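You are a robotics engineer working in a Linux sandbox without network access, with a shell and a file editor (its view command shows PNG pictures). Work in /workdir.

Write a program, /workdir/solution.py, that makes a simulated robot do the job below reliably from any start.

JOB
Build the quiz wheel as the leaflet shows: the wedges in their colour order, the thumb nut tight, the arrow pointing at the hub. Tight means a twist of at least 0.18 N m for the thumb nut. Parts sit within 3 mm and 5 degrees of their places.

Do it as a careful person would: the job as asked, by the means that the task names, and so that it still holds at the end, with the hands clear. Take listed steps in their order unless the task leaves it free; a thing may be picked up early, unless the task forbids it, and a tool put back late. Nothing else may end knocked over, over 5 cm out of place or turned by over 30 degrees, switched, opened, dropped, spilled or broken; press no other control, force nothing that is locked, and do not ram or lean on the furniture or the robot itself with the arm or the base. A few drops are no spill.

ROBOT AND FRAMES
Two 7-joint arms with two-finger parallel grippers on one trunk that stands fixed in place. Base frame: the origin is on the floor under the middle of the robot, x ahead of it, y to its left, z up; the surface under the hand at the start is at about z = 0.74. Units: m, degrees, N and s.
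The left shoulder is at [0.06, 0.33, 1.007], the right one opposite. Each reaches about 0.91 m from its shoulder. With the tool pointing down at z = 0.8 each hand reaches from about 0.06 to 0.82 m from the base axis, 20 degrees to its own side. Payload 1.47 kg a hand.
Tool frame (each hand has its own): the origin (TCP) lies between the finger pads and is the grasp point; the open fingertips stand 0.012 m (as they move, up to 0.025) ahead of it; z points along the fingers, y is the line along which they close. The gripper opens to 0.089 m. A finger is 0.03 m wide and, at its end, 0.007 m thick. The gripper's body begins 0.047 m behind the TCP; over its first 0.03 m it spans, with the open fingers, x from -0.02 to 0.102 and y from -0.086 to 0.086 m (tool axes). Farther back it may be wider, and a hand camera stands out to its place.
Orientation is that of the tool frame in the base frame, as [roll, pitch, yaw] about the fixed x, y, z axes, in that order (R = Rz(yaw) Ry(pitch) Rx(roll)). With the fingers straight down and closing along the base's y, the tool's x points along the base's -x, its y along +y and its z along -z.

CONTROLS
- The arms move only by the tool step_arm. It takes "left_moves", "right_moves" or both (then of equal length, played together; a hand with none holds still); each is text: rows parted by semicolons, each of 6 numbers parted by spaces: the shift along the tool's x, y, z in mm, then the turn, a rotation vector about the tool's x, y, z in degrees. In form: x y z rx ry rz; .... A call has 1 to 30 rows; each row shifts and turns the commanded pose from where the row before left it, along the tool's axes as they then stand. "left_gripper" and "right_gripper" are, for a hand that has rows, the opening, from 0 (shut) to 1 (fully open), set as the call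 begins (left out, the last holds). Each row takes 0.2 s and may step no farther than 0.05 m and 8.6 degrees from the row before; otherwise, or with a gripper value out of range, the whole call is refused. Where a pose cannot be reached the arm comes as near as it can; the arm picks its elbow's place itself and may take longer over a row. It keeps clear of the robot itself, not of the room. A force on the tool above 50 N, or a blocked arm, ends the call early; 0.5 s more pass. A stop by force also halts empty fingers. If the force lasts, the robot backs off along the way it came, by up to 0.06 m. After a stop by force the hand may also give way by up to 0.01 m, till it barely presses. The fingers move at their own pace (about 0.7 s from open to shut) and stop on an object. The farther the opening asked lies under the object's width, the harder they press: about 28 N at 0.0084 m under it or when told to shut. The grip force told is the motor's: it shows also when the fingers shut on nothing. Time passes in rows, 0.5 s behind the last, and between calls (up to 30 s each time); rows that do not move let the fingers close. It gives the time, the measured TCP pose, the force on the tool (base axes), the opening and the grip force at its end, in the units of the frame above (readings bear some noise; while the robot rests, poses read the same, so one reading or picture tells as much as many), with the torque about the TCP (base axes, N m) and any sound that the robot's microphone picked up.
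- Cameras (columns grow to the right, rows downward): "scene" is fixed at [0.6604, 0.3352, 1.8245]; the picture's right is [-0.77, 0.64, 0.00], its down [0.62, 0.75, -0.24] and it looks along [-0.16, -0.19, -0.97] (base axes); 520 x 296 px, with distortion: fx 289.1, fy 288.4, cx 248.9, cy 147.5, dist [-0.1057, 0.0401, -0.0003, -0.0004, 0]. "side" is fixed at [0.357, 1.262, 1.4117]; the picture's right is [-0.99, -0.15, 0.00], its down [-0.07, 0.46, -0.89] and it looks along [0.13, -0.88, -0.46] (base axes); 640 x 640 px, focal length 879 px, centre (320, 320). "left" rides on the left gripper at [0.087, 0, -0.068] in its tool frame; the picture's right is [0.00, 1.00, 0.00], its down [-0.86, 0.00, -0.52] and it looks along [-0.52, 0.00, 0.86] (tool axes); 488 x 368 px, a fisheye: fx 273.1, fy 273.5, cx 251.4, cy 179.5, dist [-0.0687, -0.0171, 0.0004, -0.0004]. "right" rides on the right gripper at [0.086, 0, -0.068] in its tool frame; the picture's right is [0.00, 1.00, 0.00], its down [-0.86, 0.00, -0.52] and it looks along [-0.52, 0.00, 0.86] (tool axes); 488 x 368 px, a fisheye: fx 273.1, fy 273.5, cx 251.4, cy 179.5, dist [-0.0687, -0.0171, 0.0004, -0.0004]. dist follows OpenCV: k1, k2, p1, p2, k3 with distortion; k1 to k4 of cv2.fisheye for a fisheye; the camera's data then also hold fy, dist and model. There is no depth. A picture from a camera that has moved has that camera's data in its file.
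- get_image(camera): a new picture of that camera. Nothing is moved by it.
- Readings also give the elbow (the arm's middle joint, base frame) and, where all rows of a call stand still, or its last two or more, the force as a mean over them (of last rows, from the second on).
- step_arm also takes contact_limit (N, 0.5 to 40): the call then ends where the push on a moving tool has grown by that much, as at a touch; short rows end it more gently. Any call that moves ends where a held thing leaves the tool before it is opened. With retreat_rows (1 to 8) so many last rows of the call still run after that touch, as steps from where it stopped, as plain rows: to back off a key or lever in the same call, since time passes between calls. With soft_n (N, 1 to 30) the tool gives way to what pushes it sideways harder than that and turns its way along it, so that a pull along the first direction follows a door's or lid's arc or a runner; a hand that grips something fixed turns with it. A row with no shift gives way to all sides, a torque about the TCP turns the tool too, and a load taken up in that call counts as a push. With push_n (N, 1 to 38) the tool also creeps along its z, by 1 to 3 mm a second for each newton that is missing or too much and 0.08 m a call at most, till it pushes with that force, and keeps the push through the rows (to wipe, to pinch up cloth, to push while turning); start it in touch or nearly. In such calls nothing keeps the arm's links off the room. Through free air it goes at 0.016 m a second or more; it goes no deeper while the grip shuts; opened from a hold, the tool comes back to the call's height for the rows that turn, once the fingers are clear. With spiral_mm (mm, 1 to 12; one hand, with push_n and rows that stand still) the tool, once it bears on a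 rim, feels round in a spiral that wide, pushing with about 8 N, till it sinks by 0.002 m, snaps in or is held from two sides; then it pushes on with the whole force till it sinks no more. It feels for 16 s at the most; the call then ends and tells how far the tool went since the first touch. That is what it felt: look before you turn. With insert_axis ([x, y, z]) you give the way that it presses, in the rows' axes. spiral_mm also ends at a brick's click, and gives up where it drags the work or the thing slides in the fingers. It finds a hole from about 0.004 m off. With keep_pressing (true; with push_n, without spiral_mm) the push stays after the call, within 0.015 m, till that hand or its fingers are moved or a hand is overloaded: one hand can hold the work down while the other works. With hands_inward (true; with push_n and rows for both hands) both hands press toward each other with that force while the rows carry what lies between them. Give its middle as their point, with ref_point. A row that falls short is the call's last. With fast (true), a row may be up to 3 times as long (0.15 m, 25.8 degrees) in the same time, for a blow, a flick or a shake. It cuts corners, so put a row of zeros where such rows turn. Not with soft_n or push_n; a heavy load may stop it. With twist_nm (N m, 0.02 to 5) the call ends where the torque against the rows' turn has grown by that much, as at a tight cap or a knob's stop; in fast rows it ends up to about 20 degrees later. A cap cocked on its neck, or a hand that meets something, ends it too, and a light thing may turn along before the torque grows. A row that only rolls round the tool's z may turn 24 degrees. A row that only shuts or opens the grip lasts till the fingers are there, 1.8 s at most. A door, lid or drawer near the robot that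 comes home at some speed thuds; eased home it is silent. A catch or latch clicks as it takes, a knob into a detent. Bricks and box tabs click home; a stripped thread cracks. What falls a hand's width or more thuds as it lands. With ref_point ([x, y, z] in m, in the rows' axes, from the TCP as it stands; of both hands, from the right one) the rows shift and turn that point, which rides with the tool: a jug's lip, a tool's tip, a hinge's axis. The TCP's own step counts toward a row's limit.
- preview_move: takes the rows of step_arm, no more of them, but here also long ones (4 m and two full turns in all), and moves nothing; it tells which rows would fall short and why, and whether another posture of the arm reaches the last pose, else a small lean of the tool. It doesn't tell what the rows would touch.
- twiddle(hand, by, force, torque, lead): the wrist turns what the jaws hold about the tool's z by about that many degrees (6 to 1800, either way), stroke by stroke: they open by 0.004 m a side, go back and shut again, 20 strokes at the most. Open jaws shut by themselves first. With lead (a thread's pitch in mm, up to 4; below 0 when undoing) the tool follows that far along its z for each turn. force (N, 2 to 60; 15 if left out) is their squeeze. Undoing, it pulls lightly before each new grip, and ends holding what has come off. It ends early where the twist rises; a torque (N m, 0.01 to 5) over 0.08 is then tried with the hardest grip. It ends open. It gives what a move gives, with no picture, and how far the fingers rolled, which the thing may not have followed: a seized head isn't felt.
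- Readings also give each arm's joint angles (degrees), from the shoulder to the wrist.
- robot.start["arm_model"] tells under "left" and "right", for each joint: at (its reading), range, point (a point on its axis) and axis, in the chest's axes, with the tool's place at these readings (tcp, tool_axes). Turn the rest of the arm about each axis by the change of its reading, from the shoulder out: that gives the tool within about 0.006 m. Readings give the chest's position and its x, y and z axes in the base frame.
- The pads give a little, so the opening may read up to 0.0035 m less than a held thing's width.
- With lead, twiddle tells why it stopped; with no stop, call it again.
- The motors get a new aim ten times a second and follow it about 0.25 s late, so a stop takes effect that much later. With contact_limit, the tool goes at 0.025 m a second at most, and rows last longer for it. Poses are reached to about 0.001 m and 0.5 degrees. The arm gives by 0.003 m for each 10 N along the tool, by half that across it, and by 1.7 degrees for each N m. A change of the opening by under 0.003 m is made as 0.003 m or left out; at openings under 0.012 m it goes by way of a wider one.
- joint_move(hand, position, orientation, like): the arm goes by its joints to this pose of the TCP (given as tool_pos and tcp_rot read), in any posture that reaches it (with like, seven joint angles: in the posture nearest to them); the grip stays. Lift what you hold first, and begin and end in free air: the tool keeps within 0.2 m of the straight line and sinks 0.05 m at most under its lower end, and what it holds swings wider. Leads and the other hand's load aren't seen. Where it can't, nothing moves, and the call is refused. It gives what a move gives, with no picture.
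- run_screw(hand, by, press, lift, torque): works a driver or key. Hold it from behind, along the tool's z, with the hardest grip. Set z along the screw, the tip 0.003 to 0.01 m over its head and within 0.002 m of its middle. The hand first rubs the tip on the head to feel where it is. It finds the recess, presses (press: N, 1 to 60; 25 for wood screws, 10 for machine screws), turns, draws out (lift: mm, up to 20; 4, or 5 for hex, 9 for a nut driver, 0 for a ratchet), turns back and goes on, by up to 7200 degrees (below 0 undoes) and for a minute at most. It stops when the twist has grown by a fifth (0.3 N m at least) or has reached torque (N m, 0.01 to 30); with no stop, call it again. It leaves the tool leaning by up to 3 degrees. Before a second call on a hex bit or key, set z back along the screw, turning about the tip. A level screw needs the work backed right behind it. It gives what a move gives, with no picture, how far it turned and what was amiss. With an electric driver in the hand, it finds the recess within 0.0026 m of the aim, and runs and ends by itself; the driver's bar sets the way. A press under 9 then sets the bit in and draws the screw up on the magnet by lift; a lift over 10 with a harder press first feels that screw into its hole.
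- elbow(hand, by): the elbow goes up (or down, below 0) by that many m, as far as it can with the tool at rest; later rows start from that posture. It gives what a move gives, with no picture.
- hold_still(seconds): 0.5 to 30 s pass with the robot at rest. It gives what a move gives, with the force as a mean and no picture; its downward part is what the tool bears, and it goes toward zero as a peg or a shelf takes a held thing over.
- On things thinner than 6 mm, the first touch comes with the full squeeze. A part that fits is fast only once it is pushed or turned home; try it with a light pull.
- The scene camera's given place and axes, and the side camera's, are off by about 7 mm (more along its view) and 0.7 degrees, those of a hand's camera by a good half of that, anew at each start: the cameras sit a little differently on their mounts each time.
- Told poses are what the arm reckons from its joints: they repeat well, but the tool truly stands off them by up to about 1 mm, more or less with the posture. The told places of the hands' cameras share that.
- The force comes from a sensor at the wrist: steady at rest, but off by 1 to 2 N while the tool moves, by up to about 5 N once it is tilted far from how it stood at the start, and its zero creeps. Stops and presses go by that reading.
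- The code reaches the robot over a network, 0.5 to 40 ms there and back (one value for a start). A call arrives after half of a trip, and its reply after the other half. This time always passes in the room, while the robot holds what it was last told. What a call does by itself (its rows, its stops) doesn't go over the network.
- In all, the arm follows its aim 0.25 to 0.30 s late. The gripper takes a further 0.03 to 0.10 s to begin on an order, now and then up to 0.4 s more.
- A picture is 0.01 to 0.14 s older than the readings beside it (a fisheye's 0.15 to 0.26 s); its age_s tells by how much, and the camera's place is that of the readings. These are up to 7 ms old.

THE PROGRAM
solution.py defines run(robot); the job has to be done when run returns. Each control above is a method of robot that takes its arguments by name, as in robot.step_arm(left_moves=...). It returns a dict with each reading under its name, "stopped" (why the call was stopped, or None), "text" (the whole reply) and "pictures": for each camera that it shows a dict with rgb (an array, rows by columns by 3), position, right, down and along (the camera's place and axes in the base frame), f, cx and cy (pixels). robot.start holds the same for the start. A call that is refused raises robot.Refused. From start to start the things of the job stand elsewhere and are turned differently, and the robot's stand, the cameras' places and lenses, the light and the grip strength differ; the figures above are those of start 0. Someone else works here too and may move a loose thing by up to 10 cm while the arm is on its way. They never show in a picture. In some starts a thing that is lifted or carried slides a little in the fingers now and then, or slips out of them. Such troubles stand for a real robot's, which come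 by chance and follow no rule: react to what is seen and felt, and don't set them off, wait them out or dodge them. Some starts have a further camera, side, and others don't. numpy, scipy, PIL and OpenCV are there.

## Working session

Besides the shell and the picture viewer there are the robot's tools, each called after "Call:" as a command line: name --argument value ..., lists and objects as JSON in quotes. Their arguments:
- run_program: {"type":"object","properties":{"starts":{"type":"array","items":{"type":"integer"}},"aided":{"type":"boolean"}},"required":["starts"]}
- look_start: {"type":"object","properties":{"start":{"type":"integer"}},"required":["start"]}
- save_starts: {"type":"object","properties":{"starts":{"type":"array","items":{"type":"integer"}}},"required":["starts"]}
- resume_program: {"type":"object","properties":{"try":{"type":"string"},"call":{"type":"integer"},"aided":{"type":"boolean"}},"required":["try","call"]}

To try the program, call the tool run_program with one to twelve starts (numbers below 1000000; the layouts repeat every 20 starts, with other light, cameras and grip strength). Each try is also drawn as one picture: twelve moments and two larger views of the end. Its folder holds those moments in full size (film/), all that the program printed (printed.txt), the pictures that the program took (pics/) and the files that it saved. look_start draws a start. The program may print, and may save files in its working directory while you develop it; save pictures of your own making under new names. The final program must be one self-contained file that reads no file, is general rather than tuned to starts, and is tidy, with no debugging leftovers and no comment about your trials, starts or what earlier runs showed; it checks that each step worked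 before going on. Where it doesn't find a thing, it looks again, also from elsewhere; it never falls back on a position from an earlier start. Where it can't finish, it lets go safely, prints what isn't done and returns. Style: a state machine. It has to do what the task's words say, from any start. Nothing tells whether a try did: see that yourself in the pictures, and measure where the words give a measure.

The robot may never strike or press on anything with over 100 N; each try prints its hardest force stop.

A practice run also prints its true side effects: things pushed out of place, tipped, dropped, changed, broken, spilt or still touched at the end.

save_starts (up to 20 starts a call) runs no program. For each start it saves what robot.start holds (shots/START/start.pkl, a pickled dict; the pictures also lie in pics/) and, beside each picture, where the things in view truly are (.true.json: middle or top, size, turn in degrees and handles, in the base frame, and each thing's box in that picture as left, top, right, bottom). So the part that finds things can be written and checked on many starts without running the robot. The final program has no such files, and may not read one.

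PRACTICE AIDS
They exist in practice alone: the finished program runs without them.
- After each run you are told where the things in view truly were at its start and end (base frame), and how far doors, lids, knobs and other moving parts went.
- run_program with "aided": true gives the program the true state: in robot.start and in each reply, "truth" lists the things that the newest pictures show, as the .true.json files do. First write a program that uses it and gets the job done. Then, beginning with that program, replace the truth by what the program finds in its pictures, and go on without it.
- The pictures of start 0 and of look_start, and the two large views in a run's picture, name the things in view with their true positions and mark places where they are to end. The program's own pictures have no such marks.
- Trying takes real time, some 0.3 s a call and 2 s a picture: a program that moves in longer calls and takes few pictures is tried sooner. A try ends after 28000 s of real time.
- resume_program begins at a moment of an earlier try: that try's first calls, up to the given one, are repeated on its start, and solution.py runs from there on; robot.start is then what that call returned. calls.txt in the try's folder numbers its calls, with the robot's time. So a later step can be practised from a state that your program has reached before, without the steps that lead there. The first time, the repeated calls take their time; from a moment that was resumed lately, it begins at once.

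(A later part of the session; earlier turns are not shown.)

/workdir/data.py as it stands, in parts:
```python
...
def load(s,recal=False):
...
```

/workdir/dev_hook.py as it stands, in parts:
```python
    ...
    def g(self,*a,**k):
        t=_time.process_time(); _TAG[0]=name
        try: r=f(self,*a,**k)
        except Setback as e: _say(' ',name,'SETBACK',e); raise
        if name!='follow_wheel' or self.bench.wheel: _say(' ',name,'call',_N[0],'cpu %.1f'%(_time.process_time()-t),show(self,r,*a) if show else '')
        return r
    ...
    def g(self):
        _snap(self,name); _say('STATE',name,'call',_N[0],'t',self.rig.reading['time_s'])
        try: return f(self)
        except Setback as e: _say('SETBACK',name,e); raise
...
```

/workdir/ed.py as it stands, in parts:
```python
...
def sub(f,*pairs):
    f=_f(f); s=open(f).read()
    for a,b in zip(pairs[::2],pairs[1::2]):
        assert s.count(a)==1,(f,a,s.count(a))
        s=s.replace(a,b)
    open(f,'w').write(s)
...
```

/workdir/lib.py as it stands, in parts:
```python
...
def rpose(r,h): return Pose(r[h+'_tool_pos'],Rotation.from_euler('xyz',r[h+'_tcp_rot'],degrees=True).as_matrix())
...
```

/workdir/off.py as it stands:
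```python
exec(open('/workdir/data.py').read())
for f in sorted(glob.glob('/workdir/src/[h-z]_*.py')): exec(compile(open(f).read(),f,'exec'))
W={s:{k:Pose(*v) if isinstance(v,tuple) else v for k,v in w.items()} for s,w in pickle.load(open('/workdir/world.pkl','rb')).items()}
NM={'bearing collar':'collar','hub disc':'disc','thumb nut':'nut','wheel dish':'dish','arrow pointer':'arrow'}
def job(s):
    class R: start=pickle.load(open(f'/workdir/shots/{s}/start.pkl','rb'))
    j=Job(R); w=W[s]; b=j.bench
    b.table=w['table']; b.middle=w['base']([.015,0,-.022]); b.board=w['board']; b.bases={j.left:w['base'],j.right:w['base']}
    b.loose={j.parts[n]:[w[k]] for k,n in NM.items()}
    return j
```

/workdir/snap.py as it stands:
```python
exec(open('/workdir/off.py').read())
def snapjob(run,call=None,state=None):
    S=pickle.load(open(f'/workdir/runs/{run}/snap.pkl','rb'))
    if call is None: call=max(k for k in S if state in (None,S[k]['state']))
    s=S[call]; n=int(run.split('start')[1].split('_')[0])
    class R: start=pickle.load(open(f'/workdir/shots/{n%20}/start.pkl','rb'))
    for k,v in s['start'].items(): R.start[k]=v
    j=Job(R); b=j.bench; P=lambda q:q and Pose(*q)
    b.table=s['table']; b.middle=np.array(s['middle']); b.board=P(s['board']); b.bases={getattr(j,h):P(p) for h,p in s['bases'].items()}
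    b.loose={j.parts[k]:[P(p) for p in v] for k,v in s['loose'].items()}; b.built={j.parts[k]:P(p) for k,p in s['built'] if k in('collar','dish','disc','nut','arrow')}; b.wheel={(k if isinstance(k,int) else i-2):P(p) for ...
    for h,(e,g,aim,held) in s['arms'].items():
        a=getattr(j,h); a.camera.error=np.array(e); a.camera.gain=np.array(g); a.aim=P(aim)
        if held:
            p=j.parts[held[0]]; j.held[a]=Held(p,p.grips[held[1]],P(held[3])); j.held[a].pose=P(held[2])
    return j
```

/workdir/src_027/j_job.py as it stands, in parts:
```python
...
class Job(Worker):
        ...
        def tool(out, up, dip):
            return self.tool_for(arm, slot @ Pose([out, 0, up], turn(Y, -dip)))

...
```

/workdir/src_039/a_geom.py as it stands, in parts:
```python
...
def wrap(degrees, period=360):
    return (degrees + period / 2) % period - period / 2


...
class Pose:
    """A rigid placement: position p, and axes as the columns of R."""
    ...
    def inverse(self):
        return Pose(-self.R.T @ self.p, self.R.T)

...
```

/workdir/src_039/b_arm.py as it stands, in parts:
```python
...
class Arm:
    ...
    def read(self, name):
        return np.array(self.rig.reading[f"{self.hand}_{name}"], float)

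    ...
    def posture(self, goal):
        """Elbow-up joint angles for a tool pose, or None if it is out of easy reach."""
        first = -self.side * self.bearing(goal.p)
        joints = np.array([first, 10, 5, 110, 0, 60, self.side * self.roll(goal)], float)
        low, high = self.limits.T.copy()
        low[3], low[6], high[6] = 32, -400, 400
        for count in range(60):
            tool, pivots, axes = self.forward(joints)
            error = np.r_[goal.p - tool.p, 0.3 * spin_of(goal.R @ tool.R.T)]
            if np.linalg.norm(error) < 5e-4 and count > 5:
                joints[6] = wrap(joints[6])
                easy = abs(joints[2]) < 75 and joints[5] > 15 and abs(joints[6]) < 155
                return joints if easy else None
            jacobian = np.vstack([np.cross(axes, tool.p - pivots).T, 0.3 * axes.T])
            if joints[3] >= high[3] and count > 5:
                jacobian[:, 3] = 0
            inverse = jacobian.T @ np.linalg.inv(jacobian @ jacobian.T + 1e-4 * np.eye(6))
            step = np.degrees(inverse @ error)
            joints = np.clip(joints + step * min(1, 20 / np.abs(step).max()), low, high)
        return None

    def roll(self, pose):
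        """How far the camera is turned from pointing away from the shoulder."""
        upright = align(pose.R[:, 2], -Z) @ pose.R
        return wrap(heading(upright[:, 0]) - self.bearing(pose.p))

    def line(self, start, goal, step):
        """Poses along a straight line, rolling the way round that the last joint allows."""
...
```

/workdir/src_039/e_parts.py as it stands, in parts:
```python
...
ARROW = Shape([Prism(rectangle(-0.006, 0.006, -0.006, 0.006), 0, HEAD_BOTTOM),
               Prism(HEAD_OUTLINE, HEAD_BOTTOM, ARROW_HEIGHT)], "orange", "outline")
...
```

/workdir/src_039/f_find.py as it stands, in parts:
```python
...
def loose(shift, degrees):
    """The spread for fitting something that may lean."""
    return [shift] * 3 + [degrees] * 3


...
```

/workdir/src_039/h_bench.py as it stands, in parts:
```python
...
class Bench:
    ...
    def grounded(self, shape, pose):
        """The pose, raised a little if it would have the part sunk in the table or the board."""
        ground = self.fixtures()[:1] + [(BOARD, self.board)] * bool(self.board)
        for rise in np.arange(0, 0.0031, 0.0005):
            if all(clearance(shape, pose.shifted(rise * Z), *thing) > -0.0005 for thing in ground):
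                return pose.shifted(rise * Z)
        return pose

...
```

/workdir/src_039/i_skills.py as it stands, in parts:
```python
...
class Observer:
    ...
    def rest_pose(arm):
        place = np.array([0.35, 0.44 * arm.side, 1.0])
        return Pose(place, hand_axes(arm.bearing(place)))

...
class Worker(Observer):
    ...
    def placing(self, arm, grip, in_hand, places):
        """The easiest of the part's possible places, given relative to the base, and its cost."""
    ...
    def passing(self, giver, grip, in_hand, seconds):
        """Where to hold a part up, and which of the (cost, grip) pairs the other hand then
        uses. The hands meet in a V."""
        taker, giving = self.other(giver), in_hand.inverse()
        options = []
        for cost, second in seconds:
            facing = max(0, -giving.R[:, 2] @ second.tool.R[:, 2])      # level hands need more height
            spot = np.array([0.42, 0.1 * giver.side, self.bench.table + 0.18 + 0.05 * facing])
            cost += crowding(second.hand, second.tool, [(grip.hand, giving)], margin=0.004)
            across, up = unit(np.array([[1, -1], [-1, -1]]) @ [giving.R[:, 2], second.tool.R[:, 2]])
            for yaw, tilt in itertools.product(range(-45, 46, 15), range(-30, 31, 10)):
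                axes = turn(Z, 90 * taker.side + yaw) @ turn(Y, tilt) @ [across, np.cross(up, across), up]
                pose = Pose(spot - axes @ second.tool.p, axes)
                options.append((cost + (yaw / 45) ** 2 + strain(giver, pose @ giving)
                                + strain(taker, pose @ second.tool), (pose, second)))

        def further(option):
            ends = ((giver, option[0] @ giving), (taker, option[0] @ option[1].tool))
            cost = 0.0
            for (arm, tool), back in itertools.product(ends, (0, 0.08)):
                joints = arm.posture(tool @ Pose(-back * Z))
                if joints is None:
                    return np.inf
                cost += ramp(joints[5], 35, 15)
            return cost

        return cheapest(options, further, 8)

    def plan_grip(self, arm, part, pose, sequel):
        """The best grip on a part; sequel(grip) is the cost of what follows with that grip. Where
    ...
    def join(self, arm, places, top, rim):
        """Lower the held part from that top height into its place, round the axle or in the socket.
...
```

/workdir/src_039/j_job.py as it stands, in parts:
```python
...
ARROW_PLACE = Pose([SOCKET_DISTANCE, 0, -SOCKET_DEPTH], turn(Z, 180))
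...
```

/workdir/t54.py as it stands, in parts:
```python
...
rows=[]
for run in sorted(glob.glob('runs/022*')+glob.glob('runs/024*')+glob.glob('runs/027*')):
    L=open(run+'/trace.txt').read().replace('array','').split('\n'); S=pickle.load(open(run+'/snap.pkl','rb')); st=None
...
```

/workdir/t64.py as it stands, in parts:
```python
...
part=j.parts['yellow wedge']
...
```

```bash
cd /workdir; cut -c1-200 runs/040_start206/trace.txt | head -70
```

```text
STATE ARROW call 554 t 919.5
   SHORT call 555 right 1 from [488.5  -2.8 864.5] yaw 37.5 tilt 179.9 goal [488.5  -2.8 864.5] yaw 37.5 tilt 179.9 at [490.8  -0.8 852.5] yaw 112.1 tilt 179.3 joints [24.4, 21.3, 14.2, 109.8, -7.0, 4
   look #0 right
   look #1 right
  overlook call 562 cpu 4.2 (array([ 443., -293.,  740.]), '[ 510.  -292.   751.5] yaw 0.1 tilt 0.0', {'arrow': [array([ 343., -418.,  766.])]})
   look #2 right
   look #3 right
  look_closely call 571 cpu 3.4 ('arrow', '[ 342.5 -418.3  764.4] yaw -132.0 tilt 97.9')
  plan_grip call 571 cpu 11.0 ('passing', 'cost 0.6 lean 22 roll -21 open 26')
   look #4 right
   fit take arrow sup 0.75 n138 moved [ 0.1 -0.1 -0.1] [-0.  -0.7  0. ]
   call 577 step_arm right {'contact_limit': 4} ->  [ 344.5 -428.8  781.8] F [0.5, -0.2, 0.1] T [0.03, 0.07, 0.03] w 0.0255 t 970.5
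  take call 578 cpu 0.1 ('arrow', 0.012, array([-0.7,  0. ,  0.6]))
   look #5 left
   fit measure_held arrow sup 0.96 n114 moved [-0.8 -0.2  0.8] [-0.2 -0.3  0.4]
  measure_held call 584 cpu 0.0 (array([-0.3, -0.7, -0.2]), array([-0. , -0.2, -0.5]), 0.012)
   look #6 left
   fit take arrow sup 0.90 n114 moved [-0.4 -0.2  0.1] [-0.1 -0.3 -0.5]
   call 588 step_arm left {'contact_limit': 4} ->  [418.8 -99.9 920.3] F [0.3, -0.1, 0.5] T [0.08, 0.01, -0.03] w 0.0416 t 994.5
  take call 589 cpu 0.1 ('arrow', 0.0281, array([0.3, 0. , 0.5]))
  let_go arrow [ -59.7 -166.6  111.5] yaw 3.2 tilt 55.1 F [ 0.2  0.  -0.9] call 589
   call 593 step_arm left {} -> row 21 (left): the held thing left the tool [375.4 231.4 969.4] F [-0.6, -0.4, 0.6] T [0.09, -0.08, 0.04] w 0.0 t 1007.5
      text: heard: thud, thud
SETBACK ARROW the arrow slipped out of the fingers
   look #7 left
   fit follow_base group2 sup 0.96 n266 moved [0.3 0.7 0.1] [-0.   0.  -0.2]
  follow_wheel call 598 cpu 0.4 {0: '0.3/0.3', 1: '-0.1/0.3', 2: '-1.0/1.0', 3: '-1.2/1.2', 4: '-1.4/0.4', 5: '-0.9/-1.4', 6: '0.2/-0.7', 7: '-0.0/-0.1'}
STATE ARROW call 598 t 1012.5
   look #8 left
   look #9 left
  overlook call 604 cpu 0.1 (array([375., 231., 740.]), '[ 510.  -292.   751.5] yaw 0.1 tilt 0.0', {'arrow': []})
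   look #10 right
   look #11 right
  overlook call 611 cpu 2.6 (array([ 443., -293.,  740.]), '[ 510.1 -291.9  751.2] yaw 0.1 tilt 0.0', {'arrow': []})
   look #12 right
   look #13 right
  overlook call 617 cpu 3.0 (array([ 403., -123.,  740.]), '[ 510.9 -292.1  751.5] yaw 0.1 tilt 0.0', {'arrow': []})
   look #14 right
   look #15 right
  overlook call 623 cpu 2.5 (array([ 383., -443.,  740.]), '[ 510.5 -291.8  751.7] yaw 0.1 tilt 0.0', {'arrow': []})
   look #16 right
   look #17 right
  overlook call 629 cpu 2.7 (array([ 583., -423.,  740.]), '[ 509.6 -292.2  751.6] yaw 0.1 tilt 0.0', {'arrow': [array([ 359., -304.,  701.])]})
   look #18 right
   look #19 right
   look #20 right
   look #21 right
  look_closely call 648 cpu 3.5 ('arrow', None)
   look #22 right
   look #23 right
  overlook call 655 cpu 2.9 (array([ 583., -103.,  740.]), '[ 510.  -292.7  751.8] yaw 0.1 tilt 0.0', {'arrow': [array([ 422., -298.,  804.])]})
   look #24 right
   look #25 right
   look #26 right
   look #27 right
  look_closely call 670 cpu 3.4 ('arrow', None)
   look #28 left
   look #29 left
  overlook call 678 cpu 0.1 (array([443., 197., 740.]), '[ 510.  -292.7  751.8] yaw 0.1 tilt 0.0', {'arrow': []})
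SETBACK ARROW the arrow is nowhere in view
   look #30 left
   fit follow_base group2 sup 0.96 n266 moved [-0.1 -0.1  0.1] [-0.  0.  0.]
  follow_wheel call 683 cpu 0.5 {0: '0.4/0.3', 1: '-0.1/0.3', 2: '-1.0/0.9', 3: '-1.2/1.1', 4: '-1.5/0.5', 5: '-0.9/-1.3', 6: '0.3/-0.7', 7: '-0.0/-0.2'}
STATE ARROW call 683 t 1126.1
   look #31 left
   look #32 left
  overlook call 689 cpu 0.1 (array([375., 231., 740.]), '[ 510.  -292.7  751.8] yaw 0.1 tilt 0.0', {'arrow': []})
   look #33 right
   look #34 right
  overlook call 696 cpu 2.6 (array([ 443., -293.,  740.]), '[ 509.9 -292.7  751.4] yaw 0.1 tilt 0.0', {'arrow': [array([ 404., -315.,  810.])]})
```

```bash
cd /workdir; python3 - <<'E'
import glob,re
n=0
for f in sorted(glob.glob('runs/0*/trace.txt')):
    L=open(f).read().split('\n'); st=''
    for i,l in enumerate(L):
        if l.startswith('STATE'): st=l.split()[1]
        if 'left the tool' in l and l.lstrip().startswith('call'):
            prev=[x for x in L[max(0,i-12):i] if x.startswith('  take') or x.startswith('  measure_held')]
            m=re.search(r'call (\d+).*row (\d+).*tool (\[[^\]]*\])',l)
            print(f.split('/')[1],st,m and m.groups(),prev and ' '.join(prev[-1].split()[:3]), L[i+1].strip()[:40])
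E
```

```text
017_start1 WEDGES ('311', '4', '[303.1 560.1 875.4]') take call 310 SETBACK WEDGES the green wedge slipped o
017_start18 ARROW ('557', '4', '[ 272.8 -421.5  868.2]') take call 556 SETBACK ARROW the arrow slipped out of t
018_start102 WEDGES ('435', '4', '[596.7 177.  874.3]') take call 434 SETBACK WEDGES the blue wedge slipped ou
018_start102 WEDGES ('530', '6', '[509.9 143.  874.1]') take call 528 SETBACK WEDGES the red wedge slipped out
018_start102 WEDGES ('666', '7', '[431.2 229.8 950.8]') measure_held call 656 text: heard: thud
018_start104 WEDGES ('169', '13', '[551.9  43.6 874.6]') take call 167 SETBACK WEDGES the red wedge slipped out
018_start108 WEDGES ('269', '4', '[497.8 430.2 874.2]') take call 267 text: heard: thud
018_start108 NUT ('471', '5', '[ 526.9 -126.8  866.5]') take call 469 text: heard: thud
018_start113 WEDGES ('324', '6', '[473.6 394.9 873.3]') take call 322 SETBACK WEDGES the red wedge slipped out
018_start115 WEDGES ('182', '4', '[577.4 417.4 873.8]') take call 181 SETBACK WEDGES the red wedge slipped out
018_start116 WEDGES ('546', '11', '[352.7 145.  874.2]') take call 544 SETBACK WEDGES the red wedge slipped out
018_start116 WEDGES ('977', '7', '[380.3 232.9 929.8]') measure_held call 965 text: heard: thud
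019_start102 WEDGES ('181', '4', '[514.1 324.8 874.9]') take call 180 SETBACK WEDGES the red wedge slipped out
019_start108 WEDGES ('213', '4', '[700.  240.7 876.3]') take call 212 SETBACK WEDGES the yellow wedge slipped 
022_start123 WEDGES ('476', '4', '[648.1 243.6 875.4]') take call 475 SETBACK WEDGES the blue wedge slipped ou
022_start137 WEDGES ('355', '4', '[626.9 213.7 875. ]') take call 353 text: heard: thud
024_start143 DISH ('117', '4', '[ 596.1 -347.5  875.7]') take call 116 SETBACK DISH the dish slipped out of the
024_start151 WEDGES ('376', '3', '[685.5  94.6 878. ]') take call 374 text: heard: thud
024_start153 WEDGES ('175', '4', '[284.3 245.4 875.8]') take call 174 SETBACK WEDGES the red wedge slipped out
027_start161 DISH ('107', '4', '[ 486.1 -187.   880.5]') take call 106 SETBACK DISH the dish slipped out of the
027_start161 DISC ('475', '4', '[346.4 -49.1 864.4]') take call 474 SETBACK DISC the disc slipped out of the
027_start166 WEDGES ('380', '7', '[514.7  -9.5 875.3]') take call 378 SETBACK WEDGES the yellow wedge slipped 
027_start169 DISH ('108', '4', '[ 545.4 -349.5  881.7]') take call 107 SETBACK DISH the dish slipped out of the
027_start169 DISH ('157', '4', '[ 549.5 -350.5  878.3]') take call 156 SETBACK DISH the dish slipped out of the
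027_start169 WEDGES ('359', '4', '[420.6 216.5 875.2]') take call 357 SETBACK WEDGES the green wedge slipped o
027_start174 WEDGES ('392', '4', '[615.6 339.2 874.4]') take call 391 SETBACK WEDGES the blue wedge slipped ou
035_start187 WEDGES ('182', '4', '[589.8 395.1 877. ]') take call 181 SETBACK WEDGES the red wedge slipped out
035_start195 WEDGES ('270', '4', '[549.  288.6 875.1]') take call 269 SETBACK WEDGES the blue wedge slipped ou
035_start195 WEDGES ('444', '3', '[639.4 199.9 875.3]') take call 442 text: heard: thud
037_start206 WEDGES ('368', '4', '[486.9 187.3 874.8]') take call 367 SETBACK WEDGES the yellow wedge slipped 
040_start206 ARROW ('593', '21', '[375.4 231.4 969.4]') take call 589 text: heard: thud, thud
```

```bash
cd /workdir && cat t2.py | head -20; python3 - <<'E'
import json,glob
for s in range(20):
    f=sorted(glob.glob(f'shots/{s}/pics/*scene.true.json'))
    T=json.load(open(f[0])); T=T if isinstance(T,list) else T.get('things',T)
    d={t['name']:t for t in T}
    print(s,[(k[:11],d[k]['centre'][:2]) for k in ('quiz wheel base','wheel parts board','wedge board') if k in d], [k for k in d if not any(w in k for w in ('wedge','wheel','hub','nut','arrow','collar'))])
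E
```

```text
import json,glob
from collections import defaultdict
T=defaultdict(list)
for s in range(20):
    seen={}
    for f in glob.glob(f'shots/{s}/pics/*.true.json'):
        for t in json.load(open(f))['things']:
            seen[(t['name'],tuple(t['centre']))]=t
    for k,t in seen.items():
        T[t['name']].append((s,t))
for n in T:
    print(n, T[n][0][1]['size'], set(k for s,t in T[n] for k in t))
    if 'wedge' in n and 'board' not in n:
        for s,t in T[n]:
            if t['tilt'] or t['foot_top_z'][0]!=0.748: print('  ',s,t['centre'],t['yaw'],t['tilt'],t['foot_top_z'])
    else:
        for s,t in T[n]: print('  ',s,t['centre'],t['yaw'],t['tilt'],t['foot_top_z'])
0 [('quiz wheel ', [0.564, 0.043]), ('wheel parts', [0.58, -0.24]), ('wedge board', [0.56, 0.338])] []
1 [('quiz wheel ', [0.458, 0.106]), ('wheel parts', [0.448, -0.19]), ('wedge board', [0.46, 0.388])] []
2 [('quiz wheel ', [0.529, -0.085]), ('wheel parts', [0.503, -0.383]), ('wedge board', [0.509, 0.18])] []
3 [('quiz wheel ', [0.516, -0.058]), ('wheel parts', [0.555, -0.345]), ('wedge board', [0.56, 0.237])] []
4 [('quiz wheel ', [0.57, -0.005]), ('wheel parts', [0.61, -0.292]), ('wedge board', [0.616, 0.289])] []
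5 [('quiz wheel ', [0.477, -0.014]), ('wheel parts', [0.463, -0.285]), ('wedge board', [0.448, 0.285])] []
6 [('quiz wheel ', [0.503, -0.003]), ('wheel parts', [0.51, -0.292]), ('wedge board', [0.503, 0.285])] []
7 [('quiz wheel ', [0.539, 0.005]), ('wheel parts', [0.559, -0.283]), ('wedge board', [0.555, 0.277])] []
8 [('quiz wheel ', [0.587, 0.067]), ('wheel parts', [0.61, -0.242]), ('wedge board', [0.61, 0.338])] []
9 [('quiz wheel ', [0.497, -0.066]), ('wheel parts', [0.508, -0.35]), ('wedge board', [0.525, 0.237])] []
10 [('quiz wheel ', [0.435, 0.031]), ('wedge board', [0.414, 0.33])] []
11 [('quiz wheel ', [0.571, -0.001]), ('wedge board', [0.61, 0.288])] []
12 [('quiz wheel ', [0.376, -0.06]), ('wheel parts', [0.413, -0.343]), ('wedge board', [0.41, 0.238])] []
13 [('quiz wheel ', [0.415, 0.048]), ('wheel parts', [0.419, -0.244]), ('wedge board', [0.396, 0.337])] []
14 [('quiz wheel ', [0.51, 0.048]), ('wheel parts', [0.501, -0.225]), ('wedge board', [0.528, 0.337])] []
15 [('quiz wheel ', [0.562, 0.001]), ('wheel parts', [0.56, -0.292]), ('wedge board', [0.56, 0.288])] []
16 [('quiz wheel ', [0.379, 0.08]), ('wedge board', [0.41, 0.388])] []
17 [('quiz wheel ', [0.545, 0.048]), ('wheel parts', [0.567, -0.234]), ('wedge board', [0.56, 0.338])] []
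18 [('quiz wheel ', [0.436, 0.04]), ('wedge board', [0.41, 0.338])] []
19 [('quiz wheel ', [0.415, -0.052]), ('wheel parts', [0.4, -0.32]), ('wedge board', [0.41, 0.238])] []
```

```bash
cd /workdir && python3 - <<'E'
import glob,pickle,numpy as np
np.set_printoptions(precision=0,suppress=True,linewidth=200)
for d in sorted(glob.glob('runs/035*')+glob.glob('runs/027*')+['runs/038_start206','runs/039_start206','runs/040_start206']):
    L=pickle.load(open(d+'/log.pkl','rb')); T=open(d+'/trace.txt').read()
    for i,(tag,h,r,rr,*_) in enumerate(L):
        if tag=='take' and rr[h+'_tool_pos'][2]>0.88:
            o='left' if h=='right' else 'right'
            print(d[5:],h,np.array(rr[h+'_joint angles']),np.array(rr[o+'_joint angles']),np.array(rr[h+'_elbow'])*100,'jm',T.count('joint_move')-2)
E
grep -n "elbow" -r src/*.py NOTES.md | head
```

```text
027_start160 left [107. -12. -68. 132.  49.  32. -91.] [ 74. -19. -66. 148.  44.  41.  64.] [ 12.  36. 130.] jm 1
027_start160 left [ 113.   11.  -75.  126.   70.   45. -104.] [ 74. -19. -66. 148.  44.  41.  64.] [  8.  24. 129.] jm 1
027_start161 left [ 24. -20.   7. 155.   5.  25.  -4.] [ -9. -34. -10. 141.  -6.  72.   6.] [  1.  34. 130.] jm 0
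027_start161 left [ 24. -20.   6. 155.   5.  25.  -4.] [-12. -34.  -7. 142.  -4.  72.   4.] [  1.  35. 130.] jm 0
027_start161 left [ 122.  -54.  -87.  141.  -21.   14. -138.] [ 51. -15. -38. 146.  38.  44.  75.] [ 23.  50. 118.] jm 0
027_start161 left [ 133.  -49.  -94.  140.  -21.    5. -136.] [ 51. -15. -38. 146.  38.  44.  75.] [ 25.  46. 120.] jm 0
027_start162 left [ 41.  12.   1. 120.  -1.  28.   1.] [ -8. -34. -10. 142.  -6.  72.   6.] [ 14.  26. 128.] jm 1
027_start162 left [ 64.  -3. -24. 126.  41.  40. -79.] [  4.  -8.  10. 146.  53.  46.  65.] [  9.  31. 130.] jm 1
027_start162 left [ 64.   3. -23. 126.  54.  36. -89.] [  4.  -8.  10. 146.  53.  46.  65.] [ 11.  28. 130.] jm 1
027_start165 left [  41.   -5.    4.  127.   24.   36. -137.] [ 12.   5.  -6. 134.  54.  65.  46.] [  8.  31. 130.] jm 0
027_start165 left [  42.    3.    5.  125.   23.   32. -136.] [ 12.   5.  -6. 134.  54.  65.  46.] [ 11.  28. 130.] jm 0
027_start166 left [ 58.  -1. -21. 136.  -0.  25.   0.] [  5. -36. -21. 141. -12.  73.  12.] [ 10.  30. 130.] jm 0
027_start166 left [ 125.  -82.  -86.  136.  -68.   33. -106.] [ 82. -36. -74. 150.  -0.  35. -80.] [ 27.  54. 105.] jm 0
027_start166 left [ 132.  -80.  -92.  133.  -74.   27. -102.] [ 82. -36. -74. 150.  -0.  35. -80.] [ 29.  51. 106.] jm 0
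027_start168 left [ 41.   5. -13. 129.   2.  26.  -1.] [ -5. -34. -13. 141.  -8.  72.   7.] [ 13.  29. 129.] jm 1
027_start168 left [  53.   -5.   -8.  127.   22.   36. -135.] [ 50.   7. -46. 134.  57.  68.  43.] [  8.  31. 130.] jm 1
027_start168 left [  54.    1.   -7.  128.   28.   28. -141.] [ 50.   7. -46. 134.  57.  68.  43.] [ 10.  29. 130.] jm 1
027_start169 left [ 31.   5.  12. 128.  -3.  26.   2.] [  9. -37. -24. 141. -15.  74.  14.] [ 12.  28. 129.] jm 0
027_start169 left [ 30.   6.  13. 128.  -3.  26.   2.] [ 10. -37. -25. 141. -15.  74.  15.] [ 12.  28. 129.] jm 0
027_start169 left [ 30.   5.  14. 128.  -3.  26.   3.] [ 12. -38. -26. 141. -16.  74.  16.] [ 12.  28. 129.] jm 0
027_start169 left [ 37.   5.   6. 128.  -1.  27.   1.] [  1. -35. -18. 141. -10.  73.  10.] [ 12.  28. 129.] jm 0
027_start174 left [ 11.  -6.  22. 141.   5.  24.  -3.] [  7. -36. -22. 141. -14.  73.  13.] [  7.  31. 130.] jm 0
027_start176 left [ 19.   4.  12. 120.  54.  56. -16.] [ 86. -97. -86. 155. -77.  54. -17.] [ 13.  30. 129.] jm 1
027_start176 left [ 14.  10.  22. 120.  56.  49. -18.] [  32.  -20.  -19.  157.   64.   36. -114.] [ 15.  29. 129.] jm 1
027_start177 left [ 26.  -4.   7. 134.  74.  44. -25.] [ 85. -20. -84. 145.  48.  47.  44.] [  9.  31. 130.] jm 0
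027_start177 left [ 29.   3.  10. 130.  79.  38. -27.] [ 85. -20. -84. 145.  48.  47.  44.] [ 11.  29. 130.] jm 0
027_start179 left [ 122.  -54.  -87.  141.  -21.   14. -138.] [  5.  -8.   3. 143.  48.  51.  54.] [ 23.  50. 118.] jm 0
027_start179 left [ 133.  -50.  -94.  139.  -21.    6. -137.] [  5.  -8.   3. 143.  48.  51.  54.] [ 25.  46. 119.] jm 0
035_start180 left [ 38.  -3.   0. 127.  47.  41. -84.] [ 71. -19. -59. 148.  35.  38.  75.] [  9.  31. 130.] jm 0
035_start180 left [ 40.   3.   3. 125.  44.  36. -85.] [ 71. -19. -59. 148.  35.  38.  75.] [ 11.  28. 130.] jm 0
035_start182 left [ 33.  12.  10. 120.  -4.  28.   3.] [ -5. -34. -13. 141.  -7.  72.   7.] [ 15.  26. 128.] jm 0
035_start182 left [ 51.  -3. -12. 126.  42.  40. -79.] [  8.  -8.   7. 145.  52.  46.  66.] [  9.  31. 130.] jm 0
035_start182 left [ 52.   4. -10. 124.  44.  38. -80.] [  8.  -8.   7. 145.  52.  46.  66.] [ 11.  28. 130.] jm 0
035_start183 left [ 28.   7.  14. 126.  -3.  27.   2.] [ 25. -42. -36. 140. -24.  77.  24.] [ 13.  28. 129.] jm 1
035_start183 left [ 27.   1.  14. 116.  -0.  43.   0.] [ 25. -42. -36. 140. -24.  77.  24.] [ 10.  29. 130.] jm 1
035_start183 left [ 28.  18.  12. 112.  -7.  31.   5.] [ 25. -42. -36. 140. -24.  77.  24.] [ 18.  26. 127.] jm 1
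035_start185 left [  38.   -4.    7.  127.   24.   36. -137.] [ 48.   7. -44. 134.  57.  68.  44.] [  8.  31. 130.] jm 0
035_start185 left [  39.    2.    8.  127.   26.   30. -138.] [ 48.   7. -44. 134.  57.  68.  44.] [ 10.  29. 130.] jm 0
035_start187 left [ 15.   3.  20. 131.  -2.  26.   2.] [-17. -33.  -3. 141.  -2.  72.   2.] [ 12.  30. 130.] jm 0
035_start188 left [  54.   -4.   -9.  127.   22.   35. -136.] [ 51.   8. -46. 134.  57.  68.  43.] [  8.  31. 130.] jm 1
035_start188 left [  55.    1.   -7.  127.   26.   29. -137.] [ 51.   8. -46. 134.  57.  68.  43.] [ 10.  29. 130.] jm 1
035_start190 left [ 22. -16.  19. 150.  11.  25.  -8.] [  6. -36. -21. 140. -13.  74.  12.] [  2.  33. 130.] jm 0
035_start190 left [  36.   -0.   10.  119.   14.   45. -127.] [ 58.   6. -49. 136.  54.  60.  47.] [ 10.  29. 130.] jm 0
035_start190 left [  36.    4.   11.  121.   15.   37. -128.] [ 58.   6. -49. 136.  54.  60.  47.] [ 11.  28. 130.] jm 0
035_start192 left [ 13. -13.  40. 145.  18.  25. -13.] [-10. -33.  -9. 141.  -5.  72.   5.] [  3.  30. 130.] jm 1
035_start192 left [ 120.  -38.  -80.  140.   29.   15. -176.] [ 21. -12. -10. 145.  45.  49.  70.] [ 19.  46. 124.] jm 1
035_start192 left [  40.   -4.    5.  126.   24.   36. -137.] [ 21.   5. -16. 134.  54.  66.  46.] [  8.  31. 130.] jm 1
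035_start192 left [  41.    2.    6.  125.   23.   32. -136.] [ 21.   5. -16. 134.  54.  66.  46.] [ 10.  28. 130.] jm 1
035_start193 left [ 122.  -52.  -86.  142.  -15.   13. -142.] [   2.  -11.    6.  146.   49.   51. -115.] [ 23.  50. 119.] jm 1
035_start193 left [ 134.  -52.  -94.  138.  -26.    9. -133.] [  -2.   -3.    0.  145.   65.   64. -138.] [ 26.  46. 119.] jm 1
035_start195 left [ 24.   7.  10. 126.  -3.  27.   2.] [-23. -34.   1. 142.   1.  72.  -1.] [ 14.  29. 129.] jm 1
035_start195 left [ 19.   7.  16. 127.  -4.  26.   3.] [-22. -34.   1. 142.   1.  72.  -1.] [ 14.  29. 129.] jm 1
035_start195 left [ 16.   7.  18. 126.  -5.  27.   4.] [-22. -34.   1. 142.   1.  72.  -1.] [ 14.  29. 129.] jm 1
035_start195 left [ 120.  -38.  -80.  141.   29.   15. -175.] [  43.  -14.  -32.  146.   39.   45. -107.] [ 19.  46. 124.] jm 1
035_start195 left [ 13.  -2.  16. 136.  86.  50. -34.] [ 60.  -4. -64. 145.  66.  65.  41.] [  9.  31. 130.] jm 1
035_start195 left [ 15.   6.  18. 131.  89.  49. -37.] [ 60.  -4. -64. 145.  66.  65.  41.] [ 14.  29. 129.] jm 1
038_start206 right [ 19.   4.   0. 140. 103.  75. -76.] [  -4.    5.   -7.  141.   79.   92. -147.] [ 13. -31. 130.] jm -2
038_start206 right [ 22.  10.   4. 137. 110.  74. -79.] [  -4.    5.   -7.  141.   79.   92. -147.] [ 16. -29. 129.] jm -2
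039_start206 left [ 124.  -58.  -98.  157.  -33.  -28. -121.] [   1.    9.   -9.  130.   66.   96. -143.] [ 25.  51. 116.] jm -2
039_start206 left [ 139.  -58. -105.  150.  -30.  -35. -124.] [   1.    9.   -9.  130.   66.   96. -143.] [ 29.  46. 115.] jm -2
040_start206 left [ 122.  -54.  -87.  142.  -20.   13. -140.] [ 79. -30. -70. 149.  10.  36. -88.] [ 23.  50. 118.] jm -1
040_start206 left [ 134.  -51.  -94.  139.  -20.    6. -139.] [ 79. -30. -70. 149.  10.  36. -88.] [ 26.  46. 119.] jm -1
040_start206 left [ 56.  -1. -18. 136.  -0.  25.   0.] [  9. -36. -24. 141. -14.  74.  14.] [ 10.  30. 130.] jm -1
src/b_arm.py:66:        """How far the elbow has swung aside, in degrees."""
src/b_arm.py:197:        """Go by the joints, high above the table, into the elbow-up posture."""
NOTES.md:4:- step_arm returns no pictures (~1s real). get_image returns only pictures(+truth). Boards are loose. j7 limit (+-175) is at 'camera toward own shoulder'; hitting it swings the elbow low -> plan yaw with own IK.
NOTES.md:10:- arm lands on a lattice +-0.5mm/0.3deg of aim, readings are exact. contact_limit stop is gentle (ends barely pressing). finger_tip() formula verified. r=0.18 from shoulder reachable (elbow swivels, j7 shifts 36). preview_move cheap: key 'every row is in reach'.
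```

```bash
cd /workdir && cat t64.py; cat > t67.py <<'E'
exec(open('snap.py').read())
import time
np.set_printoptions(precision=0,suppress=True,linewidth=200)
src=open('src/i_skills.py').read()
for s in sorted(W):
    out=[]
    for var in ('0.42','max(0.42,self.bench.middle[0]-0.04)','max(0.42,self.bench.middle[0])'):
        exec(src.replace('np.array([0.42, 0.1 * giver','np.array([%s, 0.1 * giver'%var)); exec(open('src/j_job.py').read())
        j=job(s); part=j.parts['arrow']; pose=j.bench.loose[part][0]; j.bench.loose={part:[pose]}
        @functools.lru_cache(maxsize=None)
        def pc(arm,g): return j.placing(arm,g,g.in_hand,[ARROW_PLACE])[1] if g.kind=='placing' else np.inf
        sec=sorted(((g.cost+pc(j.left,g),g) for g in part.grips),key=lambda p:p[0])[:4]
        def seq(g): return min(j.passing(j.right,g,g.in_hand,sec)[1],12) if g.kind=='passing' else min(pc(j.right,g),12)
        try: g=j.plan_grip(j.right,part,pose,seq)
        except Setback as e: out.append('none'); break
        if g.kind!='passing': out.append(g.kind); break
        plan,c=j.passing(j.right,g,g.in_hand,sec)
        if plan is None: out.append('noplan'); continue
        p,g2=plan
        out.append('%.1f j6 %.0f/%.0f r %.0f'%(c,j.left.posture(p@g2.tool)[5],j.left.posture(p@g2.tool@Pose(-.08*Z))[5],j.right.posture(p@g.in_hand.inverse())[5]))
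    print(s,round(j.bench.middle[0],2),out,flush=True)
E
timeout 570 python3 t67.py
```

```text
exec(open('/workdir/snap.py').read())
import time
V,cams,T=loadlog('runs/037_start206')
j=snapjob('037_start206',399)
for v in V: v.camera=getattr(j,v.h).camera; v.maps={}
part=j.parts['yellow wedge']
for i in (64,66,70,72):
    t=time.time(); F=part.find(V[i:i+2]); print(i,'%.1fs'%(time.time()-t),[(round(f.support,2),f.count,(f.pose.p*1000).round(1),round(f.pose.yaw),round(f.pose.tilt)) for f in F])
pose=j.bench.grounded(part.shape,F[0].pose); print(pose.p, part.shape.corners(pose)[:,2].min())
j.bench.loose[part]=[pose]
def fake(part,sequel):
    t=time.time(); g=j.plan_grip(j.left,part,pose,functools.partial(sequel,j.left)); tool=pose@g.tool
    print('grip',g.kind,g.cost,'lean',180-tool.tilt,'roll',j.left.roll(tool),g.opening,g.tool(finger_tip(g.width)*Z)*1000,'pitch',g.tool.tilt,time.time()-t)
    j.held[j.left]=Held(part,g,pose); return j.left
def fakepass(giver,seconds):
    h=j.held[giver]; (p,g),c=j.passing(giver,h.grip,h.pose,seconds); print('pass cost',c,[round(s[0],2) for s in seconds])
    for a,t in((giver,p@h.pose.inverse()),(j.other(giver),p@g.tool)): print(a.hand,t.p,'z',t.R[:,2],'x',t.R[:,0],'lean',180-t.tilt,a.posture(t).round())
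j.fetch=fake; j.pass_over=fakepass
j.fetch_for(part,[j.bench.slot(6)@WEDGE_ENTRY])
0 0.56 ['4.0 j6 31/41 r 48', '3.7 j6 38/48 r 52', '3.7 j6 41/50 r 54']
1 0.46 ['6.3 j6 38/45 r 50', '6.3 j6 38/45 r 50', '6.4 j6 39/48 r 51']
2 0.53 ['placing']
3 0.52 ['placing']
4 0.57 ['placing']
5 0.48 ['4.9 j6 25/36 r 65', '4.9 j6 26/37 r 66', '4.8 j6 29/39 r 67']
7 0.54 ['placing']
8 0.59 ['4.9 j6 25/36 r 64', '4.6 j6 34/43 r 69', '4.6 j6 38/46 r 71']
10 0.44 ['3.5 j6 34/45 r 57', '3.5 j6 34/45 r 57', '3.5 j6 35/46 r 58']
11 0.57 ['placing']
12 0.38 ['6.4 j6 38/45 r 50', '6.4 j6 38/45 r 50', '6.4 j6 38/45 r 50']
15 0.56 ['5.9 j6 38/45 r 49', '4.7 j6 32/42 r 69', '4.6 j6 36/45 r 71']
16 0.38 ['4.9 j6 31/41 r 48', '4.9 j6 31/41 r 48', '4.9 j6 31/41 r 48']
17 0.54 ['5.3 j6 32/41 r 55', '5.0 j6 36/46 r 57', '5.0 j6 39/48 r 58']
```

```bash
cd /workdir && cat > t68.py <<'E'
exec(open('snap.py').read())
np.set_printoptions(precision=0,suppress=True,linewidth=200)
for run in ('040_start206','035_start193','035_start195','035_start180','039_start206'):
    L=pickle.load(open(f'runs/{run}/log.pkl','rb'))
    j=snapjob(run)
    i=[i for i,(tag,h,r,rr,*_) in enumerate(L) if tag=='take' and rr[h+'_tool_pos'][2]>0.9 and rr[h+'_tool_pos'][1]<0 and h=='left' and rr['right_tool_pos'][1]>-0.25][0]
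    rr=L[i-1][3]; goal=rpose(rr,'left'); a=j.left
    print(run,'actual',np.array(rr['left_joint angles']),'roll',round(a.roll(goal)),'lean',round(180-goal.tilt))
    P=a.line(j.rest_pose(a),goal,0.035)
    for p in P[::3]+[P[-1]]:
        q=a.posture(p); print('    ',p.p*1000,q)
E
python3 t68.py; python3 - <<'E'
import pickle
s=pickle.load(open('/workdir/shots/0/start.pkl','rb')); print(s['arm_model']['left']['range'])
E
```

```text
040_start206 actual [-27. -33.   5. 141.   3.  72.  -3.] roll 0 lean 0
     [ 350.  439. 1000.] [-23. -33.   2. 141.   1.  72.  -1.]
     [ 350.  439. 1000.] [-23. -33.   2. 141.   1.  72.  -1.]
035_start193 actual [-24. -32.   2. 141.   1.  72.  -1.] roll 0 lean 0
     [ 352.  440. 1000.] [-24. -32.   2. 141.   1.  71.  -1.]
     [ 352.  440. 1000.] [-24. -32.   2. 141.   1.  71.  -1.]
035_start195 actual [-10. -33.  -9. 140.  -5.  72.   5.] roll 0 lean 0
     [ 352.  440. 1002.] [-24. -32.   2. 140.   1.  72.  -1.]
     [ 352.  440. 1002.] [-24. -32.   2. 140.   1.  72.  -1.]
035_start180 actual [-12. -33.  -7. 142.  -4.  72.   4.] roll 0 lean 0
     [ 350.  440. 1000.] [-24. -33.   2. 142.   2.  71.  -2.]
     [ 350.  440. 1000.] [-24. -33.   2. 142.   2.  71.  -2.]
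039_start206 actual [ 13. -38. -27. 141. -17.  75.  16.] roll 0 lean 0
     [ 349.  440. 1000.] [-24. -33.   2. 141.   1.  72.  -1.]
     [ 349.  440. 1000.] [-24. -33.   2. 141.   1.  72.  -1.]
[[-175.0, 175.0], [-116.0, 118.0], [-175.0, 175.0], [-3.0, 181.0], [-175.0, 175.0], [-95.0, 178.0], [-175.0, 175.0]]
```

```bash
cd /workdir && sed -i "s/rr=L\[i-1\]\[3\]/rr=L[i][3]/; s/and rr\['right_tool_pos'\]\[1\]>-0.25\]\[0\]/and rr['right_tool_pos'][1]>-0.3][0]/; s/and rr\[h+'_tool_pos'\]\[1\]<0 and h=='left'/and h=='left' and angle_between(rpose(rr,h).R[:,2],-Z)>27/" t68.py && python3 t68.py
```

```text
040_start206 actual [ 122.  -54.  -87.  142.  -20.   13. -140.] roll -135 lean 55
     [352. 425. 999.] [-21. -33.   2. 142.   3.  72.  -6.]
     [359. 381. 996.] [-15. -33.   0. 142.   7.  73. -21.]
     [365. 336. 992.] [ -8. -33.  -1. 143.  12.  72. -36.]
     [372. 292. 989.] [ -2. -32.  -3. 143.  17.  70. -52.]
     [378. 248. 986.] [  5. -30.  -4. 144.  22.  67. -68.]
     [385. 203. 982.] [ 11. -28.  -5. 145.  28.  63. -86.]
     [391. 159. 979.] [  18.  -25.   -7.  145.   35.   58. -105.]
     [398. 114. 976.] [  25.  -21.   -8.  144.   43.   53. -126.]
     [404.  70. 973.] [  31.  -17.   -9.  143.   53.   49. -148.]
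     [411.  25. 969.] None
     [417. -19. 966.] None
     [420. -34. 965.] [ 38.  -3.  -6. 135.  79.  45. 153.]
035_start193 actual [ 122.  -52.  -86.  142.  -15.   13. -142.] roll -134 lean 55
     [352. 425. 999.] [-21. -33.   2. 141.   3.  72.  -6.]
     [359. 381. 996.] [-15. -33.   0. 142.   7.  73. -21.]
     [365. 336. 993.] [ -8. -33.  -1. 143.  12.  72. -36.]
     [372. 292. 989.] [ -2. -32.  -3. 143.  17.  70. -52.]
     [378. 247. 986.] [  5. -30.  -4. 144.  22.  67. -68.]
     [385. 203. 983.] [ 11. -28.  -5. 145.  28.  63. -86.]
     [391. 158. 980.] [  18.  -25.   -7.  145.   35.   58. -105.]
     [398. 114. 977.] [  25.  -22.   -8.  144.   43.   53. -125.]
     [404.  70. 974.] [  31.  -17.   -9.  143.   52.   49. -148.]
     [411.  25. 970.] None
     [417. -19. 967.] None
     [419. -34. 966.] [ 38.  -4.  -6. 135.  78.  45. 154.]
035_start195 actual [ 120.  -38.  -80.  141.   29.   15. -175.] roll -134 lean 55
     [352. 425. 999.] [-21. -33.   2. 141.   3.  72.  -6.]
     [359. 381. 996.] [-15. -33.   0. 142.   7.  73. -21.]
     [365. 336. 992.] [ -8. -33.  -1. 143.  12.  72. -36.]
     [372. 292. 989.] [ -1. -32.  -3. 143.  17.  70. -52.]
     [378. 247. 986.] [  5. -30.  -4. 144.  22.  67. -68.]
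     [385. 203. 983.] [ 11. -28.  -5. 145.  28.  63. -86.]
     [392. 158. 979.] [  18.  -25.   -7.  145.   35.   58. -105.]
     [398. 114. 976.] [  25.  -21.   -8.  144.   43.   53. -125.]
     [405.  69. 973.] [  31.  -17.   -9.  143.   52.   49. -148.]
     [411.  25. 970.] None
     [418. -20. 966.] None
     [420. -35. 965.] [ 38.  -3.  -6. 135.  78.  45. 154.]
035_start180 actual [ 38.  -3.   0. 127.  47.  41. -84.] roll -43 lean 37
     [354. 414. 999.] [-19. -33.   2. 142.   3.  72.  -4.]
     [365. 337. 996.] [ -7. -33.  -0. 142.   8.  72. -12.]
     [376. 259. 994.] [  5. -31.  -2. 142.  14.  68. -21.]
     [387. 182. 991.] [ 16. -27.  -2. 141.  21.  62. -32.]
     [398. 104. 988.] [ 26. -21.  -2. 139.  28.  54. -46.]
     [409.  26. 985.] [ 34. -12.  -2. 134.  37.  47. -64.]
     [420. -51. 982.] [ 39.  -3.  -0. 127.  47.  41. -84.]
     [420. -51. 982.] [ 39.  -3.  -0. 127.  47.  41. -84.]
039_start206 actual [ 124.  -58.  -98.  157.  -33.  -28. -121.] roll -109 lean 78
     [352. 425. 999.] [-22. -34.   2. 142.   3.  72.  -6.]
     [356. 382. 998.] [-16. -35.  -1. 144.  10.  72. -21.]
     [361. 338. 996.] [-10. -37.  -4. 146.  16.  71. -35.]
     [366. 295. 995.] [ -3. -38.  -6. 149.  22.  67. -50.]
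     [370. 251. 993.] [  5. -39.  -9. 152.  29.  62. -66.]
     [375. 208. 991.] [ 13. -39. -11. 155.  36.  56. -82.]
     [379. 164. 990.] [  23.  -38.  -14.  157.   46.   48. -102.]
     [384. 121. 988.] [  35.  -35.  -19.  158.   59.   39. -125.]
     [389.  77. 986.] None
     [393.  33. 985.] None
     [398. -10. 983.] [ 59. -15. -28. 150. 115.  43. 141.]
     [400. -25. 983.] [ 59. -12. -27. 149. 120.  47. 133.]
```

```bash
cd /workdir && python3 - <<'E'
exec(open('ed.py').read())
sub('i_skills','spot = np.array([0.42, 0.1 * giver.side,','spot = np.array([max(0.42, self.bench.middle[0]), 0.1 * giver.side,')
E
cat > t69.py <<'E'
exec(open('snap.py').read())
import re
np.set_printoptions(precision=0,suppress=True,linewidth=200)
src=open('src/b_arm.py').read()
runs=sorted(d[5:] for d in glob.glob('runs/035*')+glob.glob('runs/027*')+glob.glob('runs/024*'))
seen=set(); todo=[]
for run in runs[::-1]:
    n=int(run.split('start')[1])%20
    if n not in seen: seen.add(n); todo.append(run)
for run in todo[int(sys.argv[1])::2]:
    out=[]
    for var in (src,src.replace('                joints[6] = wrap(joints[6])\n','')):
        exec(var)
        S=pickle.load(open(f'runs/{run}/snap.pkl','rb')); call=min(k for k in S if S[k]['state']=='ARROW')
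        j=snapjob(run,call); part=j.parts['arrow']
        if not j.bench.loose[part]: out.append('unseen'); break
        pose=j.bench.grounded(ARROW,j.bench.loose[part][0]); j.bench.loose={part:[pose]}
        @functools.lru_cache(maxsize=None)
        def pc(arm,g): return j.placing(arm,g,g.in_hand,[ARROW_PLACE])[1] if g.kind=='placing' else np.inf
        sec=sorted(((g.cost+pc(j.left,g),g) for g in part.grips),key=lambda p:p[0])[:4]
        def seq(g): return min(j.passing(j.right,g,g.in_hand,sec)[1],12) if g.kind=='passing' else min(pc(j.right,g),12)
        try: g=j.plan_grip(j.right,part,pose,seq)
        except Setback as e: out.append('none'); break
        if g.kind!='passing': out.append(g.kind); continue
        plan,c=j.passing(j.right,g,g.in_hand,sec)
        if plan is None: out.append('noplan'); continue
        p,g2=plan; t=p@g2.tool; u=p@g.in_hand.inverse()
        out.append('g%.1f+%.1f L%s roll %.0f R%s roll %.0f'%(g.cost,c,j.left.posture(t@Pose(-.08*Z))[5:],j.left.roll(t),j.right.posture(u)[5:],j.right.roll(u)))
    print(run,round(j.bench.middle[0],2),out,flush=True)
E
(OMP_NUM_THREADS=1 timeout 560 python3 t69.py 0 > o0.txt &) ; OMP_NUM_THREADS=1 timeout 560 python3 t69.py 1 > o1.txt; sleep 15; cat o0.txt o1.txt
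```

```text
035_start195 0.56 ['g2.8+6.6 L[  40. -121.] roll -109 R[95. 47.] roll -80', 'g2.8+6.6 L[  47. -142.] roll -124 R[82. 45.] roll -95']
035_start192 0.38 ['unseen']
035_start190 0.44 ['g3.5+3.5 L[  46. -129.] roll -116 R[57. 50.] roll -102', 'g3.5+3.5 L[  46. -129.] roll -116 R[57. 50.] roll -102']
035_start187 0.54 ['placing', 'placing']
035_start184 0.57 ['placing', 'placing']
035_start182 0.53 ['noplan', 'noplan']
027_start179 0.42 ['g2.5+6.3 L[ 45. 154.] roll -130 R[50. 55.] roll -103', 'g2.5+6.8 L[  39. -133.] roll -115 R[79. 31.] roll -101']
027_start176 0.38 ['g4.6+4.0 L[41.  6.] roll 50 R[48. 64.] roll -116', 'g4.6+4.0 L[41.  6.] roll 50 R[48. 64.] roll -116']
027_start169 0.5 ['placing', 'placing']
027_start161 0.46 ['unseen']
035_start193 0.41 ['g1.6+5.9 L[ 45. 154.] roll -130 R[  49. -112.] roll 65', 'g1.6+6.7 L[  39. -133.] roll -115 R[  80. -147.] roll 78']
035_start191 0.57 ['placing', 'placing']
035_start188 0.59 ['g0.5+4.9 L[  47. -146.] roll -126 R[71. 56.] roll -94', 'g0.5+4.9 L[  47. -146.] roll -126 R[71. 56.] roll -94']
035_start185 0.48 ['g1.7+4.8 L[  39. -142.] roll -119 R[67. 48.] roll -99', 'g1.7+4.8 L[  39. -142.] roll -119 R[67. 48.] roll -99']
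035_start183 0.52 ['placing', 'placing']
035_start180 0.56 ['unseen']
027_start177 0.54 ['g1.2+6.6 L[ 51. -19.] roll 39 R[65. 42.] roll -97', 'g1.2+6.6 L[ 51. -19.] roll 39 R[65. 42.] roll -97']
027_start174 0.51 ['placing', 'placing']
027_start166 0.5 ['g0.6+7.5 L[ 42. 138.] roll -121 R[  59. -113.] roll 86', 'g0.6+7.5 L[  43. -139.] roll -121 R[  80. -142.] roll 83']
024_start158 0.44 ['unseen']
```

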